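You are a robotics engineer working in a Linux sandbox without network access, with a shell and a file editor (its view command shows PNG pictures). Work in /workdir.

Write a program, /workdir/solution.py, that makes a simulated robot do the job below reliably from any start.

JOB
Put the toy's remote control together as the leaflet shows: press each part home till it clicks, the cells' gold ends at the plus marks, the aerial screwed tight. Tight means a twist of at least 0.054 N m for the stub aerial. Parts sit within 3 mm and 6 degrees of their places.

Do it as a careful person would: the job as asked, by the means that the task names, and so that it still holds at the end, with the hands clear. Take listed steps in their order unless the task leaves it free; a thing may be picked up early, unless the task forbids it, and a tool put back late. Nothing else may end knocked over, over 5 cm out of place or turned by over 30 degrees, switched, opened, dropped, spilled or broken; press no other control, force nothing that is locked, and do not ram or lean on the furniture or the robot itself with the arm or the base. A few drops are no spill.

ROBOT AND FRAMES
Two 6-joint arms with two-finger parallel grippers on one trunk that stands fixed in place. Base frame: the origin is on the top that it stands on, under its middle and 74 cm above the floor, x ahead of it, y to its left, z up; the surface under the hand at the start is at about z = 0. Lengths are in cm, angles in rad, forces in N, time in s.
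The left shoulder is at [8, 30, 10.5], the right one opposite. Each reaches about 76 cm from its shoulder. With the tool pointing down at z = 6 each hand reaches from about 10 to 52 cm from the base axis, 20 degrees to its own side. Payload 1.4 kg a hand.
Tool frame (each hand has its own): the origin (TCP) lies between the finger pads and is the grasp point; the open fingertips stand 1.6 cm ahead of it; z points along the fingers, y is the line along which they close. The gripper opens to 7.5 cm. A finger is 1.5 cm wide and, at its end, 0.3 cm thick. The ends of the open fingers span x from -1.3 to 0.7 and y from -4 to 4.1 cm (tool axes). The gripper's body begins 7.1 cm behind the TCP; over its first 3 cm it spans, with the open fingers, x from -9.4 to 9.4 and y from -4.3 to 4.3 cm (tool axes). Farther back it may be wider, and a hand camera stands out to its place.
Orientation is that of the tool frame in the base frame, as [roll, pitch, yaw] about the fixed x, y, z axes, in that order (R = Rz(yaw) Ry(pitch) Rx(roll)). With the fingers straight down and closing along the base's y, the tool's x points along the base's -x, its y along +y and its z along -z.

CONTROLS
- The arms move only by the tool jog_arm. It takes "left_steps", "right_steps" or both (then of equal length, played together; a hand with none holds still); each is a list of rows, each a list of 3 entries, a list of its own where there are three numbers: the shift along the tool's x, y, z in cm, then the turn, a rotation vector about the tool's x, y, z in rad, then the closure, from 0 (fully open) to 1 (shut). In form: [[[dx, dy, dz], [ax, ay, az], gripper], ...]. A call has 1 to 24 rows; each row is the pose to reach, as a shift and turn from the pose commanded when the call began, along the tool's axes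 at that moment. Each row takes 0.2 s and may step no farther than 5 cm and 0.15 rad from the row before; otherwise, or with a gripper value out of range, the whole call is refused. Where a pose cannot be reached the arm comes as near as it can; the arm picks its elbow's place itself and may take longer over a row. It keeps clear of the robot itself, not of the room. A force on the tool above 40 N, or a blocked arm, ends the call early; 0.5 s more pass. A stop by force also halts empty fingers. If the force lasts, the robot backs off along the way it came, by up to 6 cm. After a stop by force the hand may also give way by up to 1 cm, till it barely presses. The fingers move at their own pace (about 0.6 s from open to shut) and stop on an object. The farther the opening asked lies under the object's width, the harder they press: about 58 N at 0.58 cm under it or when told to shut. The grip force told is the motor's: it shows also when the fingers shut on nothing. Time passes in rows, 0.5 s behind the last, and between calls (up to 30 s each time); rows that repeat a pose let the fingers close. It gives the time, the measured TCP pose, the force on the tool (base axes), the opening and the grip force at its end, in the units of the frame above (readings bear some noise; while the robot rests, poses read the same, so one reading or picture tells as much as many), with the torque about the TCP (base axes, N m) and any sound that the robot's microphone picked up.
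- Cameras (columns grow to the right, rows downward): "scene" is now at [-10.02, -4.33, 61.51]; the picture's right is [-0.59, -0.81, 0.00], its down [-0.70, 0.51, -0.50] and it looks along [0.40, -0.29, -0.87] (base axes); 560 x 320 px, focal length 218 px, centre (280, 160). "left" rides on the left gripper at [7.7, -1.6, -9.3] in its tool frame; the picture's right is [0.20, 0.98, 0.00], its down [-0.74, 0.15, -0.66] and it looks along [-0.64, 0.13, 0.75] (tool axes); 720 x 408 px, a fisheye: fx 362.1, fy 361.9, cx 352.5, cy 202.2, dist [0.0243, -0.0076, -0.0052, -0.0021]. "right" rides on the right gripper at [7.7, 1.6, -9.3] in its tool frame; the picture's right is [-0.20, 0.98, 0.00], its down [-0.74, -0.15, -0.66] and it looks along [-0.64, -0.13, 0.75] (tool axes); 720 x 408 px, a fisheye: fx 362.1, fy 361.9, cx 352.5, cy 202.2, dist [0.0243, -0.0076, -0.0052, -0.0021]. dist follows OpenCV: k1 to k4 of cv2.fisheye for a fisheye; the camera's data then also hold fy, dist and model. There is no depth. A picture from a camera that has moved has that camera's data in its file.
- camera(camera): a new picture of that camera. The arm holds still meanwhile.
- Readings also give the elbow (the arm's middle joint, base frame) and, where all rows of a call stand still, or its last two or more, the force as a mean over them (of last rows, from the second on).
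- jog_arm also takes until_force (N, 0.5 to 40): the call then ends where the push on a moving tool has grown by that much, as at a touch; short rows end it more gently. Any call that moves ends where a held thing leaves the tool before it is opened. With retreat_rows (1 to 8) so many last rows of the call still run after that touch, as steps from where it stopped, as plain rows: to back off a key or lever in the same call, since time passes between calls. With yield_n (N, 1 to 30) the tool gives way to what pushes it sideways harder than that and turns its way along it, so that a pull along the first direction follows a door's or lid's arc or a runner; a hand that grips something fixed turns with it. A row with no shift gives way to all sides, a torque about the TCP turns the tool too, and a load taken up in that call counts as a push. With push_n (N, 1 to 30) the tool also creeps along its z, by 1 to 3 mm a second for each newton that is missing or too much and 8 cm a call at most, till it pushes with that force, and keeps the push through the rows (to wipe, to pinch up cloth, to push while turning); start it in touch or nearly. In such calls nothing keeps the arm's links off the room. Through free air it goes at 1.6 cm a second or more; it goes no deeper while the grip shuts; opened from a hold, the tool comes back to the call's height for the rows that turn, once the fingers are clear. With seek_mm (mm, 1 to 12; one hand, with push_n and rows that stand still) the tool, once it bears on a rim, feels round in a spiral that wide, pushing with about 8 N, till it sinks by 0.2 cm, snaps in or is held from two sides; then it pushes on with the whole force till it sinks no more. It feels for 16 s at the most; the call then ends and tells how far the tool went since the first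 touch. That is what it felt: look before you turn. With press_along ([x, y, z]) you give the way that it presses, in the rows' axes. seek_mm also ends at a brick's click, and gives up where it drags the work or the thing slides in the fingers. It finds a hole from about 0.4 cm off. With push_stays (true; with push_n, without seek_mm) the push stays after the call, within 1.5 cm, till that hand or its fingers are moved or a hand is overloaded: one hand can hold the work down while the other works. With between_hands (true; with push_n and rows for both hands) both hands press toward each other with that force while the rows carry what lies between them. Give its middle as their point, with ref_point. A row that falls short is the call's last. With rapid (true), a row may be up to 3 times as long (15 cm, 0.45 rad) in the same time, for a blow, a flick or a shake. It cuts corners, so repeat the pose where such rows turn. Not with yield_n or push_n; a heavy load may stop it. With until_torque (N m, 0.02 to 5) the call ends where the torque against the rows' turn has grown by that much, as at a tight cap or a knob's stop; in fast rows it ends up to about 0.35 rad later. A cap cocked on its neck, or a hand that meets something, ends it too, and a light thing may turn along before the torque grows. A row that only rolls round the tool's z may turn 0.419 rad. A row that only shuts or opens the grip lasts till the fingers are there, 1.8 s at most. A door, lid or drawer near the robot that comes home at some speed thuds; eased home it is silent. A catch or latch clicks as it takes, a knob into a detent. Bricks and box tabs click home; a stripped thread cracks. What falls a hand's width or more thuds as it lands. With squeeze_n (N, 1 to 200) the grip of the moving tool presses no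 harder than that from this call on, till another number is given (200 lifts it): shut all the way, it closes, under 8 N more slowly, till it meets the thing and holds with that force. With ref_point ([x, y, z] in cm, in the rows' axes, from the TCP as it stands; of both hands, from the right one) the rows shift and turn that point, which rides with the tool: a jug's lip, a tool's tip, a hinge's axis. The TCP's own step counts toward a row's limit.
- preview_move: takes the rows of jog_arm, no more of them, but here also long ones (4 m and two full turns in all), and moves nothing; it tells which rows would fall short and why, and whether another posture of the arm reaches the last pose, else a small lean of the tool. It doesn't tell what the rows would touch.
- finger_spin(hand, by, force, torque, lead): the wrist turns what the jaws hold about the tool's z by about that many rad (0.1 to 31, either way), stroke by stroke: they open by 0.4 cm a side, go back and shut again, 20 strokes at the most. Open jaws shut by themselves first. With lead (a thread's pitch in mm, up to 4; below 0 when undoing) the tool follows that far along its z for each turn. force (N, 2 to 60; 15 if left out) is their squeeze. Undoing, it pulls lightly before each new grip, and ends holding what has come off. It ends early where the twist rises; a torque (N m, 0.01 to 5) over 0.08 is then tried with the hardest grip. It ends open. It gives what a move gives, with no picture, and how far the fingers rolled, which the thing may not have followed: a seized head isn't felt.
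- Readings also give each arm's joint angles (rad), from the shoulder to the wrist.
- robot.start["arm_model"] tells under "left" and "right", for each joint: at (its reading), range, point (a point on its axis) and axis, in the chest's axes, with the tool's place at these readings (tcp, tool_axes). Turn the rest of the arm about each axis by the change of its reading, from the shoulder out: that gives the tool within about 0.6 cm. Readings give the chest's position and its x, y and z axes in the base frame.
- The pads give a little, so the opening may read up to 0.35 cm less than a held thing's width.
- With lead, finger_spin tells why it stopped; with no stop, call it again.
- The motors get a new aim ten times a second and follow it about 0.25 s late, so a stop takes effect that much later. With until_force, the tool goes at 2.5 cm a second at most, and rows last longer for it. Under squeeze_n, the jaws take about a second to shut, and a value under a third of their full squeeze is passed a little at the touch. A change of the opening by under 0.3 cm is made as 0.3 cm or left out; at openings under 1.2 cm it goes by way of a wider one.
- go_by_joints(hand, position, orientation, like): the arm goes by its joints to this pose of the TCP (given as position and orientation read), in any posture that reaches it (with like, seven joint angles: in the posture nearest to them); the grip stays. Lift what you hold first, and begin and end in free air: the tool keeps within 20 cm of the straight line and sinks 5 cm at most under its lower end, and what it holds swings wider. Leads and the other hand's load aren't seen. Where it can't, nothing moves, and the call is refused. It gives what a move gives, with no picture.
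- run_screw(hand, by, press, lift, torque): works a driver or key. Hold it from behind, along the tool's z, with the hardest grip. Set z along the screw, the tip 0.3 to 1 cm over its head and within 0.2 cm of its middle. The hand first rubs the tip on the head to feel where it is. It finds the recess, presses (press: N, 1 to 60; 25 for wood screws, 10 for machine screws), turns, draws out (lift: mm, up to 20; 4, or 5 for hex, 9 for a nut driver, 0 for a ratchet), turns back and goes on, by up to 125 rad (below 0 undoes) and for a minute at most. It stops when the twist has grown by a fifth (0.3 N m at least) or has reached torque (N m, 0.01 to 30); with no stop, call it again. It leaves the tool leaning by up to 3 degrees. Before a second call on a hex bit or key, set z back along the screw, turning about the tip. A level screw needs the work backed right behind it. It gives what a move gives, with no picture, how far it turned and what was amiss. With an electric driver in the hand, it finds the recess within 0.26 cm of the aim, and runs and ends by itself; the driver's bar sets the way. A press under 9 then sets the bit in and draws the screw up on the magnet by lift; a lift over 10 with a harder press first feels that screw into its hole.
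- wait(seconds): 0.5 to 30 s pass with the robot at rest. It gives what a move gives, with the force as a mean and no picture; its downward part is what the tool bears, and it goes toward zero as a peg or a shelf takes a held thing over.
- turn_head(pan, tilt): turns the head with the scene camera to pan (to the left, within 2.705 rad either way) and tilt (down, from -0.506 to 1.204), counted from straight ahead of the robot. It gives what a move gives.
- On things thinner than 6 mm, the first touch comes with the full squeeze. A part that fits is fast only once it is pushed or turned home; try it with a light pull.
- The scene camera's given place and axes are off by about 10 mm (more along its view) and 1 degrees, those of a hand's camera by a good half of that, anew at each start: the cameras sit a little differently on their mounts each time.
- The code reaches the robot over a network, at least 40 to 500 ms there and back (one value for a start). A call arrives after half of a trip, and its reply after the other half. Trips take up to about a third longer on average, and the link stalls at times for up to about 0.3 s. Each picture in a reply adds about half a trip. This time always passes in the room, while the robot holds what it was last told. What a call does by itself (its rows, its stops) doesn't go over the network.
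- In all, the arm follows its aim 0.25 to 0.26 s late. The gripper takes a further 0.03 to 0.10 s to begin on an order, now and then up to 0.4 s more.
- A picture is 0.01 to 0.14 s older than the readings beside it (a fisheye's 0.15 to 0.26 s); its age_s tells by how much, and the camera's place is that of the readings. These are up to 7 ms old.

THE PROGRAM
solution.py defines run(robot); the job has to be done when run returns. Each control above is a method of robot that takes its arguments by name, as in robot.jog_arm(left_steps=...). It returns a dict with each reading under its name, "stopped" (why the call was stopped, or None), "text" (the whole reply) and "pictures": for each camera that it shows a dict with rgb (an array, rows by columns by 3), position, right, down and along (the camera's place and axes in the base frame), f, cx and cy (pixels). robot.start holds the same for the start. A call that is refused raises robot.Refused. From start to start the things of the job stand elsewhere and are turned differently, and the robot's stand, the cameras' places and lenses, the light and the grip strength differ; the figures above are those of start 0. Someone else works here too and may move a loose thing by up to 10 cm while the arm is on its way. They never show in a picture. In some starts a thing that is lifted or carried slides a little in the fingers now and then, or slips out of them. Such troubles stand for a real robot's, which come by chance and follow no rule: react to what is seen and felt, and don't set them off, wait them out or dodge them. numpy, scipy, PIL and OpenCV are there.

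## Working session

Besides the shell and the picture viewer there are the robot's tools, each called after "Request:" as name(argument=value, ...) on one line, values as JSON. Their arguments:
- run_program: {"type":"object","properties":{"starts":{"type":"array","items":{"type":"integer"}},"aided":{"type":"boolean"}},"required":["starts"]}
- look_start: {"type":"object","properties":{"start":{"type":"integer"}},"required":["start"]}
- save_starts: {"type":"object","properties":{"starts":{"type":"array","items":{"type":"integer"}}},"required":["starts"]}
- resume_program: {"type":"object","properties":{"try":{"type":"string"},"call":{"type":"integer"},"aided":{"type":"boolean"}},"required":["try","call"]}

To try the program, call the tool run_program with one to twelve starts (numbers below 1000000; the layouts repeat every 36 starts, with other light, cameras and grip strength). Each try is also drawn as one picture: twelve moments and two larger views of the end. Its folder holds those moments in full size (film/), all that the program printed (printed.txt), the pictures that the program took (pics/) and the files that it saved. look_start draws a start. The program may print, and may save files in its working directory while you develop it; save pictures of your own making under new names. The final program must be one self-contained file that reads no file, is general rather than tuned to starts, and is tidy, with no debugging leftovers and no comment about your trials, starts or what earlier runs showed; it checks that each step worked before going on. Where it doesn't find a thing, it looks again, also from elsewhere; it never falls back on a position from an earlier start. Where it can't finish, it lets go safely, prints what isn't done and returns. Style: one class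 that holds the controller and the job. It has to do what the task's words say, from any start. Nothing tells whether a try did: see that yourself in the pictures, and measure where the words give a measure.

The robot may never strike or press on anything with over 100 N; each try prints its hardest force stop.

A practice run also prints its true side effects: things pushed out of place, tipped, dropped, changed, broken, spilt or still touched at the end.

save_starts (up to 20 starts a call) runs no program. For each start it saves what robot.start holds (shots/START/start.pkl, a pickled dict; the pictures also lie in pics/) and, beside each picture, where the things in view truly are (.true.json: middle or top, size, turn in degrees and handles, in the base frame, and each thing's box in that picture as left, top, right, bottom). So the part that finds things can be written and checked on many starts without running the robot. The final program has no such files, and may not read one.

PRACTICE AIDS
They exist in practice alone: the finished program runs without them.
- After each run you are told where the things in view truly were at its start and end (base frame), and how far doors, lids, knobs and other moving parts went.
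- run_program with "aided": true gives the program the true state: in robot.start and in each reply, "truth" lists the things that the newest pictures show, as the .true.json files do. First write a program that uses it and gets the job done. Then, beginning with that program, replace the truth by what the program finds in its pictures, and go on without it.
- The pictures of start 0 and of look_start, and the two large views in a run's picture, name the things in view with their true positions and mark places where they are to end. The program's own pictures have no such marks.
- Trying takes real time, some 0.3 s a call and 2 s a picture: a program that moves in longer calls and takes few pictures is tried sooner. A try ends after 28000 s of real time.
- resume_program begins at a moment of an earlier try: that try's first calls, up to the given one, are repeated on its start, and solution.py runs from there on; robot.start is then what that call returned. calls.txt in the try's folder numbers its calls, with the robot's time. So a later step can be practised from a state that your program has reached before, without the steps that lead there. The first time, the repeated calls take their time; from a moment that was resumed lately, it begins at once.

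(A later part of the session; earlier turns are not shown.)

```bash
cd /workdir; cat src/h_handle.py
```

```text
    # ------------------------------------------------------------ picking and placing

    def aim(self, arm, point, **view):
        """Points a hand's camera at a spot, with the fingers out of the way; tells whether that could be done."""
        if arm.closure > 0.8 and arm.held is None:
            self.set_opening(arm, 3)
        tool = self.vantage(arm, point, **view)
        try:
            return tool is not None and not self.travel(arm, tool)
        except RuntimeError:
            return False

    def look_at(self, arm, thing, **view):
        if self.aim(arm, carry(thing.pose, (0, 0, 0.5)), **view):
            return self.locate(self.snap(arm), thing, 3.0, 0.3, anywhere=True)
        return None

    def touch(self, arm, force=2.5, rows=6):
        """Creeps straight down till the tool bears with that force."""
        self.case.group = None
        for push in (force, force + 1):
            self.jog(arm, [np.zeros(6)] * rows, True, push_n=push, press_along=(-self.tool(arm)[2, :3]).tolist())
            if self.reading[arm.hand + "_ft_force"][2] > 0.8 * force:
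                break

    def bear(self, arm, start, end, turn=0.0):
        """Takes the downward force at the fingertips from start to end, and turns them clockwise about the upright.

        Each joint is aimed as far beyond its place as the force will bend it, so that the push stays straight.
        """
        self.case.group, tool = None, self.tool(arm)
        tips = pose(carry(tool, (0.05, 0, TIP)))
        shares = np.r_[np.linspace(0, 1, max(5, int(turn / 0.125) + 2)), 1, 1]
        joints = backward(arm, np.array([tips @ flat(0, 0, 0, -turn * share) @ inverse(tips) @ tool for share in shares]))
        joints -= [(start + share * (end - start)) * jacobian(arm, posture, tips[:3, 3])[2] / STIFFNESS
                   for share, posture in zip(shares, joints)]
        poses = forward(arm, joints - arm.bias)
        return self.jog(arm, [offset(poses[0], row) for row in poses[1:]], True)

    def press(self, arm, forces, lowest=-np.inf):
        """Presses harder and harder on what the tool touches, and eases off again.

        It ends at a click, or where the fingertips sink below the lowest height in the case, having slid off.
        """
        load = 0
        for force in forces:
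            load = force if self.bear(arm, load, force) else 0
            if self.clicked or not load or self.lowest_tip(arm, self.case.pose) + GIVE * load < lowest:
                break
        if load:
            self.bear(arm, load, 0)

    def lowest_tip(self, arm, frame=np.eye(4)):
        corners = [(x, side * (self.opening(arm) / 2 + 0.15), TIP) for x in (-0.3, 0.7) for side in (1, -1)]
        return carry(inverse(frame) @ self.tool(arm), corners)[:, 2].min()

    def sight(self, shot, thing):
        """Finds a thing anew, keeping the turn that the plan counts on."""
        before = thing.pose
        if self.locate(shot, thing, anywhere=True) is None:
            raise RuntimeError(f"the {thing.name} is not where it was")
        turn = yaw_of(thing.pose) - yaw_of(before)
        period = thing.kind.period
        self.put(thing, thing.pose @ flat(0, 0, 0, (wrap(turn, period) if period else 0) - turn))

    def pick(self, thing, plan):
        arm, hold = plan.arm, plan.hold
        self.set_opening(arm, plan.opening)
        support = self.support(thing, thing.pose[:2, 3])
        back, feels = not support.raised, hold.feels and support.firm
        self.travel(arm, withdrawn(thing.pose @ plan.approach, thing.kind.lift, back))
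        planned = thing.pose
        for height in (2.2, 0.2 if feels else 0.0):
            shot = self.snap(arm)
            self.sight(shot, thing)
            if np.linalg.norm(offset(planned, thing.pose) * (1, 1, 0, 0, 0, 6)) > 2.5:
                raise RuntimeError(f"the {thing.name} has been moved")
            self.move(arm, withdrawn(thing.pose @ plan.approach, height, back), within=0.15)
        if feels:
            self.touch(arm)
            shot.floor = self.lowest_tip(arm) - hold.ground
            self.trace("floor", shot.floor - thing.pose[2, 3])
            if shot.floor > thing.pose[2, 3] + 1.1:
                raise RuntimeError(f"the fingers met something beside the {thing.name}")
            self.sight(shot, thing)
            self.move(arm, thing.pose @ plan.approach, within=0.15)
        thing.handled = True
        self.grip(arm, GRIP)
        in_tool = inverse(self.tool(arm)) @ thing.pose
        self.trace("hold", offset(inverse(hold.tool), in_tool))
        if abs(arm.span - hold.width + 0.1) > min(0.35, hold.width / 2):
            raise RuntimeError(f"the grip on the {thing.name} failed")
        ideal = inverse(hold.tool)
        slip = np.r_[(in_tool - ideal)[:3, 3], rotvec(in_tool[:3, :3] @ ideal[:3, :3].T)] * (1, 0, 1, 0, 1, 0)
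        arm.held, thing.holder, thing.group = thing, arm.hand, None
        thing.in_tool = thing.anchor = pose(ideal[:3, 3] + slip[:3], rotation(slip[3:]) @ ideal[:3, :3])
        self.clicked = False
        if thing.astray and self.sticks(arm):
            self.leave_stuck(arm)
            raise RuntimeError(f"the {thing.name} sticks in the case")
        thing.astray = False
        self.rise(arm, 4.5, back)

    def sticks(self, arm):
        """Pulls lightly at the part in the fingers; if the case comes along, lowers both again."""
        start = self.tool(arm)
        spot = carry(inverse(self.case.pose) @ start, arm.held.in_tool[:3, 3])
        if arm.held is self.case or self.beyond(self.case, carry(self.case.pose, spot)) > 0 or spot[2] > 4.5:
            return False
        self.move(arm, shifted(start, 1.3 * EZ), within=0.2)
        shot = self.masked(self.snap(arm), self.case)
        along, behind = inverse(start @ arm.mount) @ self.case.pose, inverse(shot.camera) @ self.case.pose
        fits = [self.rate(shot, self.case, T, belief(T, [0.5] * 3 + [0.08] * 3), (10, 6, 4, 2.5, 1.5)) for T in (along, behind)]
        best = max(fits, key=lambda result: result.quality)
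        gone = carry(inverse(best.pose) @ along, spot)[2] - spot[2]
        self.trace("pull", (round(gone, 2), [round(result.quality, 2) for result in fits]))
        if best.quality < 0.45 or gone > 0.6:
            return False
        self.move(arm, start, within=0.4)
        return True

    def leave_stuck(self, arm):
        part = arm.held
        self.let_go(arm, 0.45)
        part.seated, part.stuck = inverse(self.case.pose) @ part.pose, True
        reshape(part, upright(part.name))

    def set_down(self, arm, goal):
        """Sets the part in the fingers on the table."""
        part = arm.held
        tool = goal @ inverse(part.in_tool)
        self.travel(arm, shifted(tool, 4.5 * EZ))
        self.move(arm, shifted(tool, 0.7 * EZ))
        self.touch(arm)
        self.let_go(arm, 1.2)
        self.rise(arm, part.kind.lift)

    def check_held(self, shot, carried):
        """Measures how the part sits in the fingers; one that has been carried may have slid."""
        part = shot.arm.held
        result = self.measure_held(shot)
        if part.kind.high[0] > 2 and (carried or result.merit < 1.2) or carried and result.merit < 1.2:
            wider = self.measure_held(shot, True)
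            if wider.merit > result.merit + 0.15 and wider.quality > 0.55:
                result, part.anchor = wider, shot.arm.mount @ wider.pose
        part.in_tool = shot.arm.mount @ result.pose

    def compare(self, arm, seat, carried=False):
        """How far the part in the fingers is from a pose in the case's frame, by one picture of both."""
        shot = self.snap(arm)
        if self.locate(shot, self.case, anywhere=True) is None:
            raise RuntimeError("the case is not where it was")
        self.check_held(shot, carried)
        miss = offset(self.case.pose @ seat, self.tool(arm) @ arm.held.in_tool)
        self.trace("miss", miss)
        return miss

    def stroke(self, arm, goal, lift=1.6):
        """Lifts the tool and lowers it to the goal. The joints' friction acts alike in every stroke, so it cancels."""
        start = self.tool(arm)
        top = pose((*goal[:2, 3], max(goal[2, 3] + lift, start[2, 3])), goal[:3, :3])
        raised = pose((*start[:2, 3], top[2, 3]), start[:3, :3])
        poses = np.vstack([[start], glide(start, raised, 2), glide(raised, top, 3), glide(top, goal, 6), [goal]])
        joints = backward(arm, poses)
        if leeway(arm, joints).min() < -0.01:
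            raise RuntimeError("a pose is out of reach")
        poses = forward(arm, joints - arm.bias)
        self.jog(arm, [offset(poses[0], row) for row in poses[1:]], True)

    def steer(self, arm, seat, tolerance, tries):
        """Brings the part in the fingers to a pose in the case's frame."""
        for _ in range(tries):
            (self.move if tolerance > 0.3 else self.stroke)(arm, self.case.pose @ seat @ inverse(arm.held.in_tool))
            if self.off_by(arm.held, self.compare(arm, seat, True)) < tolerance:
                return

    def off_by(self, part, miss):
        return np.hypot(miss[0], abs(miss[1]) + part.kind.high[0] * abs(miss[5]))

    def learn_depth(self, arm, excess):
        """The part bore on something that much earlier than expected: it lies farther along the line of sight."""
        part = arm.held
        sight = part.in_tool[:3, 3] - arm.mount[:3, 3]
        part.in_tool = part.anchor = shifted(part.in_tool, sight * excess / -(self.tool(arm)[2, :3] @ sight))

    def height(self, arm, seat):
        """How far the part in the fingers is above its seat, by the last picture and the readings since."""
        return offset(self.case.pose @ seat, self.tool(arm) @ arm.held.in_tool)[2]

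    def approach(self, arm, place, seat):
        """Brings the part in the fingers to just above its place."""
        above = shifted(seat, (0, 1.5 * (place.name == "face cover"), 4.5))
        for _ in range(3):
            self.travel(arm, self.case.pose @ above @ inverse(arm.held.in_tool))
            if np.linalg.norm(self.compare(arm, above, True)[:2]) < 2:
                break
        self.steer(arm, shifted(seat, (place.rim + 1.4) * EZ), 0.5, 3)
        self.steer(arm, shifted(seat, (place.rim + 0.35) * EZ), 0.12, 3)

    def tap(self, arm, seat, shift):
        """Sets the part in the fingers lightly on the case, that far from its seat, and tells where it has landed."""
        self.stroke(arm, self.case.pose @ seat @ pose(shift) @ inverse(arm.held.in_tool))
        self.touch(arm, 3.5)
        return self.compare(arm, seat, arm.held.name == "battery cover")

    def insert(self, arm, place, seat):
        """Taps the part on its place till it sinks onto its pins, and presses it.

        The picture tells little of a small part's depth; its landings beside the pins do. A part that lands on the
        same spot wherever it is aimed is led there by its pins.
        """
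        part, small = arm.held, arm.held.kind.high[0] < 2
        spots = lattice(np.eye(3), (0.4, 0.4, 0), (16, 16, 0))
        odds = (1 + (spots ** 2).sum(1) / 0.15 ** 2) ** -2.5
        if place.spot is None:
            beside = 0.45 * part.in_tool[1, :3] * (1, 1, 0) + (place.rim - 0.2) * EZ
            self.learn_depth(arm, np.clip(self.tap(arm, seat, beside)[2] - place.rim, -0.3, 0.6))
        level, taps, doubted = place.rim - 0.2, [], not small
        while len(taps) < 12:
            aim = spots[(np.exp(-((spots[:, None] - spots) ** 2).sum(2) / 0.1 ** 2) @ odds).argmax()]
            miss = self.tap(arm, seat, aim + min(level, place.rim) * EZ)
            level = miss[2]
            taps.append((aim[:2], miss[:2]))
            aims, landings = np.linalg.norm(np.ptp(taps[-4:], axis=0), axis=1)
            if len(taps) > 3 and aims > 0.2 and landings < 0.1:
                self.learn_depth(arm, level - place.entered + 0.15)
                level = place.entered - 0.15
            if not self.clicked and (level < place.entered or np.linalg.norm(miss[:2] - aim[:2]) < 0.1):
                self.press(arm, place.pushes[:1 if len(taps) < 4 or np.linalg.norm(miss[:2]) > 0.15 else 3])
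                if not self.clicked and self.height(arm, seat) < place.entered:
                    self.press(arm, place.pushes[1:])
                    if self.sticks(arm) if part.name == "aerial" else doubted or place.spot is None:
                        return
                    doubted = True
                if not self.clicked and part.name != "aerial":
                    level = self.compare(arm, seat)[2]
            if self.clicked:
                return
            for spot, share in ((miss, 0.75), (aim, 0.3)):
                odds *= 1 - share * np.exp(-(((spots[:, :2] - spot[:2]) ** 2).sum(1) / 0.11 ** 2) ** 2)
            if small:
                excess = np.clip(0.7 * (level - place.rim), -0.1 - 0.25 * (level < place.entered), 0.3)
                self.learn_depth(arm, excess)
                level -= excess
        raise RuntimeError(f"the {part.name} does not go onto its pins")

    def lay_on(self, arm, place, seat):
        """Lays the battery cover over its pins; the face cover beside it keeps the fingers from going deeper."""
        for tries in range(9):
            miss = self.tap(arm, seat, (0, -0.03, place.rim) @ seat[:3, :3])
            if miss[2] < place.rim + 0.15 + 0.03 * tries and self.off_by(arm.held, miss) < 0.08 + 0.02 * tries:
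                return
        raise RuntimeError("the battery cover does not go onto its pins")

    def clear_rim(self, arm):
        """Lifts the fingertips over the case's rim, since they would jam in it if they opened there."""
        lack = RIM + 0.25 - self.lowest_tip(arm, self.case.pose)
        if lack > 0.1:
            self.move(arm, shifted(self.tool(arm), lack * EZ), within=0.1)

    def let_go(self, arm, extra=0.7):
        part = arm.held
        self.put(part, self.tool(arm) @ part.in_tool)
        opening = min(self.opening(arm) + extra, 7.5)
        for _ in range(3):
            if self.set_opening(arm, opening) and self.opening(arm) > opening - 0.3:
                break
        arm.held = part.holder = part.group = None

    # ------------------------------------------------------------ working with shut fingertips

    def hover(self, tools, extra, skip, gap=0.0):
        """Brings the fingertips over the handiest of some tool poses in the case's frame; gives the arm and that pose."""
        costs = [self.awkwardness(arm, self.case.pose @ tools, gap, skip) + extra for arm in self.arms.values()]
        if not np.isfinite(np.min(costs)):
            raise RuntimeError("no hand gets there")
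        hand, way = np.unravel_index(np.argmin(costs), np.shape(costs))
        arm = self.arms[HANDS[hand]]
        self.set_opening(arm, gap)
        self.travel(arm, shifted(self.case.pose @ tools[way], 4.5 * EZ))
        self.sight(self.snap(arm), self.case)
        self.move(arm, shifted(self.case.pose @ tools[way], 2.2 * EZ))
        return arm, tools[way]

    def push_home(self, place, skip):
        """Presses a part that lies on its place."""
        yaws = np.add.outer((0, PI), (0, 0.2, -0.2)).ravel() if place.gap else ROUND
        ways = np.array([(yaw, pitch) for yaw in yaws for pitch in (0, 0.15, -0.15, 0.35, -0.35)])
        tools = np.array([flat(*place.spot) @ poke(*way) for way in ways])
        arm, tool = self.hover(tools, abs(np.sin(ways)) @ (2, 5), skip, place.gap)
        for tries in range(6):
            self.stroke(arm, shifted(self.case.pose @ tool, 0.9 * EZ), 1.2)
            self.sight(self.snap(arm), self.case)
            miss = offset(self.case.pose @ tool, self.tool(arm))
            self.trace("tips", miss)
            if np.linalg.norm(miss[:2]) < 0.12 + 0.02 * tries:
                break
        self.touch(arm)
        self.press(arm, PUSHES, place.spot[2] - 0.3)
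        self.rise(arm, 4.5)

    # ------------------------------------------------------------ the aerial's thread

    def on_stud(self, yaw):
        """The tool with its fingertips around the aerial's foot; at yaw 0 they flare away from the knob beside it."""
        return self.case.pose @ flat(STUD, BOARD_ROW) @ grasp(0, 3.4, yaw)

    def sweep(self, arm):
        """The first and the last yaw of the longest clockwise stroke that the arm can make on the aerial."""
        yaws = np.arange(1.8, -1.9, -0.2)
        costs = self.awkwardness(arm, np.array([self.on_stud(yaw) for yaw in yaws]), 2.0, self.remote(), 1.5)
        spans = [(a, b) for a in range(len(yaws)) for b in range(a, min(a + 13, len(yaws))) if (costs[a:b + 1] < 1.3).all()]
        a, b = max(spans, key=lambda span: span[1] - span[0] - 0.01 * abs(yaws[span[0]] + yaws[span[1]]), default=(0, 0))
        return yaws[a], yaws[b]

    def regrip(self, arm):
        """Takes the aerial's foot anew, at the beginning of a stroke."""
        yaw = self.sweep(arm)[0]
        self.set_opening(arm, 2.0)
        self.move(arm, pose((*self.tool(arm)[:2, 3], self.on_stud(yaw)[2, 3] + 1.2), self.tool(arm)[:3, :3]), within=1)
        self.move(arm, shifted(self.on_stud(yaw), 1.2 * EZ), within=0.3)
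        self.sight(self.snap(arm), self.case)
        self.move(arm, self.on_stud(yaw), within=0.15)
        self.grip(arm, GRIP)
        if abs(self.opening(arm) - 1.28) > 0.25:
            raise RuntimeError("the fingers missed the aerial")

    def twist(self, arm):
        return np.mean([self.call("wait", seconds=0.5)[arm.hand + "_torque"][2] for _ in range(8)])

    def run_down(self, arm):
        """Turns the aerial down its thread in long strokes till it is near the end, and reads the twist that this takes."""
        thread = self.thread
        while thread.left > 0.1:
            start, case = yaw_of(self.tool(arm)), yaw_of(self.case.pose)
            span = -yaw_of(inverse(self.on_stud(self.sweep(arm)[1])) @ self.tool(arm))
            self.bear(arm, 0, 10)
            self.bear(arm, 10, 10, min(max(span, 0.4), 2.4, thread.left + 0.1))
            turn = wrap(start - yaw_of(self.tool(arm)))
            thread.left -= turn
            if thread.left < 6 or not thread.twists:
                thread.twists.append(self.twist(arm))
            self.bear(arm, 10, 0)
            self.regrip(arm)
            dragged = wrap(case - yaw_of(self.case.pose))
            thread.left = thread.left + dragged if dragged < 0.5 * turn + 0.1 else 0
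        self.trace("free", np.round(thread.twists, 3))

    def screw_tight(self, arm):
        """Turns the aerial in short steps till it is tight, and gives the twist beyond that of the free thread.

        The hand bears down meanwhile, which keeps the case from turning along.
        """
        most, case = 0, yaw_of(self.case.pose)
        for _ in range(12):
            span = -yaw_of(inverse(self.on_stud(self.sweep(arm)[1])) @ self.tool(arm))
            self.bear(arm, 0, 19)
            for _ in range(int(np.clip(span / 0.12, 3, 6))):
                self.bear(arm, 19, 19, 0.12)
                most = max(most, self.twist(arm) - np.median(self.thread.twists))
                self.trace("twist", round(most, 3))
                if most > 1.5 * TIGHT:
                    break
            self.bear(arm, 19, 0)
            if most > 1.5 * TIGHT:
                break
            self.regrip(arm)
            if wrap(case - yaw_of(self.case.pose)) > 0.3:
                break
        return most
```

```bash
cd /workdir; cat src/j_job.py
```

```text
    # ------------------------------------------------------------ the job

    def station_costs(self, poses):
        """How awkward the work would be with the case at each of the poses."""
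        spots = [(x, y, 2.0, yaw) for x, y in ((4.1, BOARD_ROW), (-4.1, BOARD_ROW), (2.8, CELL_ROW), (-2.8, CELL_ROW))
                 for yaw in (0, PI)]
        spots += [(STUD, BOARD_ROW, 3.4, yaw) for yaw in np.arange(-1.8, 1.9, 0.45)]
        tools = (poses[:, None] @ np.array([flat(x, y) @ grasp(0, z, yaw) for x, y, z, yaw in spots])).reshape(-1, 4, 4)
        costs = np.array([self.awkwardness(arm, tools, 2.5, self.remote()).reshape(len(poses), -1) for arm in self.arms.values()])
        parts = np.minimum(costs[..., 0:8:2], costs[..., 1:8:2])
        turning = (costs[..., 8:] < 1.3).sum(2).max(0)
        return (np.minimum(parts.min(0), 6).sum(1) + 0.3 * np.minimum(parts.max(0), 3).sum(1)
                + 0.6 * np.maximum(6 - turning, 0) ** 1.5)

    def settle_case(self, patience):
        """Moves the case to where both hands can work on it, unless it lies about as well where it is."""
        self.find(self.case)
        spots = []
        for poses in self.free_spots(self.case):
            if len(spots) < 9 and all(np.linalg.norm(poses[0][:2, 3] - other[0][:2, 3]) > 3.5 for other in spots):
                spots.append(poses)
        poses = np.vstack([self.case.pose[None]] + spots)
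        costs = self.station_costs(poses)
        self.trace("station", (costs[0], costs.min(), poses[costs.argmin()][:2, 3], yaw_of(poses[costs.argmin()])))
        if costs[0] > costs.min() + patience:
            better = costs < costs.min() + patience / 2
            plan = self.fetch(self.case, poses[better], self.remote(), extra=2 * costs[better])
            self.set_down(plan.arm, poses[better][plan.goal])
            self.find(self.case)

    def seats(self, place):
        """The poses in which a part may sit on a place; a cell's gold end belongs at the plus mark."""
        if place.name != "cell":
            return [place.pose @ flat(0, 0, 0, yaw) for yaw in np.arange(0, 2 * PI - 0.01, KINDS[place.name].period or PI / 6)]
        plus = self.plus[int(place.pose[0, 3] < 0)]
        if abs(plus) < 0.3:
            raise RuntimeError("the plus mark can't be made out")
        return [place.pose @ flat(0, 0, 0, PI * (plus < 0))]

    def demands(self, place):
        """The goals for a part that is to go on a place, what lies in the fingers' way there, and how tool poses suit."""
        sweeps = {hand: self.sweep(arm) for hand, arm in self.arms.items() if place.name == "aerial"}

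        def suits(arm, tools):
            yaws = np.arctan2(*-(inverse(self.case.pose) @ tools)[:, 1::-1, 0].T)
            if sweeps:
                first, last = sweeps[arm.hand]
                return abs(yaws - first) + 3 * (2.4 - first + last)
            blind = (place.name == "face cover") & ((inverse(self.case.pose) @ tools @ arm.mount)[:, 1, 3] > BOARD_ROW)
            return np.where(place.free | (abs(np.sin(yaws)) < 0.3), 6.0 * blind, np.inf)

        tilt = pose(place.pose[:3, 3], place.tilt * EX) @ pose(-place.pose[:3, 3])
        return Rec(tilt=tilt, goals=self.case.pose @ tilt @ self.seats(place), suits=suits,
                   skip=[t for t in self.remote() if t.name != "aerial"])

    def stand_up(self, part, demands):
        """Tips a part that lies on its side over the edge of its foot till it falls upright."""
        standing = new_thing(upright(part.name))
        onward = self.place_costs(standing, demands.goals, demands.skip, demands.suits).min(0)
        onward += [hold.cost for hold in GRASPS[standing.name]]
        spots = []
        for poses in self.free_spots(part, part.pose[:2, 3])[:1] + self.free_spots(part):
            if len(spots) < 5 and all(np.linalg.norm(poses[0][:2, 3] - other[0][:2, 3]) > 5 for other in spots):
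                spots.append(poses)
        poses, ways = np.vstack(spots), len(part.kind.tipped)
        further = (self.place_costs(standing, poses, [part]) + onward).min((1, 2))
        goals = (poses[:, None] @ part.kind.tipped).reshape(-1, 4, 4)
        plan = self.fetch(part, goals, extra=np.repeat(np.minimum(further, 5), ways))
        self.set_down(plan.arm, goals[plan.goal])
        reshape(part, standing.name)
        part.pose = poses[plan.goal // ways]
        self.find(part)
        if part.name != standing.name:
            raise RuntimeError(f"the {standing.name} has fallen over again")

    def bring(self, part, place):
        """Takes a part to its place and puts it on its pins."""
        self.find(part)
        demands = self.demands(place)
        if part.name != place.name:
            self.stand_up(part, demands)
        plan = self.fetch(part, demands.goals, demands.skip, demands.suits)
        arm, seat = plan.arm, self.seats(place)[plan.goal]
        part.in_tool = part.anchor = part.in_tool @ inverse(demands.tilt @ seat) @ seat
        self.approach(arm, place, seat)
        (self.lay_on if place.entered is None else self.insert)(arm, place, seat)
        if part.name == "aerial":
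            arm.held = part.holder = None
            part.seated = seat
            return
        if part.name == "cell":
            self.clear_rim(arm)
        self.let_go(arm, 0.45 if place.pose[1, 3] < 0 else 0.7)
        part.fast = self.clicked
        part.seated = seat if part.fast or place.spot is None else shifted(seat, 0.4 * EZ)
        self.rise(arm, 4.5)
        self.sight(self.snap(arm), self.case)

    def sits(self, part, seat):
        """Tells whether a picture shows the part in its seat."""
        shot = self.snap(self.busy)
        self.sight(shot, self.case)
        T = inverse(shot.camera) @ self.case.pose @ seat
        found = self.rate(shot, part, T, belief(T, (0.1, 0.1, 0.05, 0.02, 0.02, 0.02)), (10, 6, 4, 2.5, 1.5), self.remote_in(shot))
        self.trace("seat", (part.name, round(found.quality, 2), round(found.score, 2), offset(T, found.pose)))
        return found.merit > 0.9 and np.linalg.norm(offset(T, found.pose)[:2]) < 0.25

    def fasten(self, part, place):
        """Makes a part that lies on its place sit home; if it won't, it is taken for loose again."""
        seat = max(self.seats(place), key=lambda seat: np.sum(seat[:3, :3] * part.seated[:3, :3]))
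        skip = [t for t in self.remote() if t is part or t.name not in ("aerial", "knob", "switch")]
        if place.spot is not None and not self.clicked:
            self.push_home(place, skip)
        part.fast = self.clicked or part.stuck or place.spot is None and self.sits(part, seat)
        if part.fast:
            part.seated = seat
            return
        part.pushes += 1
        if part.pushes % 2 == 0:
            self.tumble(part)
        raise RuntimeError(f"the {part.name} does not sit home")

    def tighten(self, part, place):
        """Screws down the aerial, which sits on its stud."""
        if self.thread is None:
            self.thread = Rec(left=THREAD - 0.6, twists=[])
            part.seated, part.fast = shifted(place.pose, -0.2 * EZ), True
            self.put(self.case, self.case.pose)
        arm = self.busy
        if arm.closure < 1:
            arm = max(self.arms.values(), key=lambda a: np.subtract(*self.sweep(a)))
            over = [within_reach(arm, shifted(self.on_stud(self.sweep(arm)[0]), height * EZ)) for height in (8.5, 4)]
            self.set_opening(arm, 3.2)
            self.travel(arm, over[0])
            self.sight(self.snap(arm), self.case)
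            self.move(arm, over[1])
            self.regrip(arm)
        self.run_down(arm)
        part.seated[2, 3] = 2.63
        twist = self.screw_tight(arm)
        self.set_opening(arm, 2.0)
        self.rise(arm, 2)
        self.set_opening(arm, 3.2)
        self.rise(arm, 7)
        if twist < 1.2 * TIGHT:
            raise RuntimeError("the aerial is not tight")

    def fit_part(self, place):
        part = next((t for t in self.things if t.place is place), None)
        if part is None:
            spare = [t for t in self.things if t.place is None and upright(t.name) == place.name]
            part = min(spare, key=lambda t: np.inf if t.pose is None else self.beyond(self.case, t.pose[:2, 3]))
            part.place = place
        if part.seated is None:
            if self.shunned:
                self.tumble(part)
            if len(self.shunned) in (4, 8) and part.pose is not None and self.beyond(self.case, part.pose[:2, 3]) > 2:
                self.settle_case(0.5)
            self.bring(part, place)
        if part.name == "aerial":
            self.tighten(part, place)
        elif not part.fast:
            self.fasten(part, place)

    def free_hands(self):
        """Puts down what a hand still holds, and lifts the hands."""
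        for arm in self.arms.values():
            part = arm.held
            if part is not None and self.empty(arm):
                self.let_go(arm, 2.5)
                self.put(part, flat(*part.pose[:2, 3], part.kind.stand, yaw_of(part.pose)))
                part.trust = 0.0
            elif part is not None and self.sticks(arm):
                self.leave_stuck(arm)
            elif part is not None:
                self.rise(arm, 3)
                self.put_aside(arm)
            elif 0.2 < self.opening(arm) and arm.closure == 1:
                self.set_opening(arm, self.opening(arm) + 0.7)
            if self.tool(arm)[2, 3] < 12:
                self.rise(arm, 13 - self.tool(arm)[2, 3])

    def put_aside(self, arm):
        part = arm.held
        for poses in self.free_spots(part, self.tool(arm)[:2, 3])[::3]:
            costs = self.awkwardness(arm, poses @ inverse(part.in_tool), self.opening(arm) + 1.2, [part])
            if costs.min() < 2:
                return self.set_down(arm, poses[costs.argmin()])
        raise RuntimeError(f"there is no room for the {part.name}")

    def attempt(self, step, *arguments):
        """Does a step; where it goes wrong, frees the hands, looks for the case again and begins anew."""
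        self.shunned = []
        for failures in range(12):
            try:
                if failures:
                    self.free_hands()
                    if self.case.trust:
                        self.find(self.case)
                return step(*arguments)
            except TROUBLES as trouble:
                self.trace("TROUBLE", trouble)
                self.shunned.append((self.busy.hand, self.tool(self.busy)))
                last = trouble
        raise last

    def work(self):
        done = 0
        try:
            for arm in self.arms.values():
                self.attempt(self.calibrate_camera, arm)
            self.attempt(self.survey)
            self.attempt(self.take_stock)
            self.attempt(self.settle_case, 1.5)
            for place in PLACES:
                self.attempt(self.fit_part, place)
                done += 1
        except TROUBLES as trouble:
            print(f"Stopped because {trouble}. Not done: " + ", ".join(place.name for place in PLACES[done:]))
        try:
            self.free_hands()
        except TROUBLES as trouble:
            print(f"The hands are not clear because {trouble}.")


def run(robot):
    Assembler(robot).work()
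```

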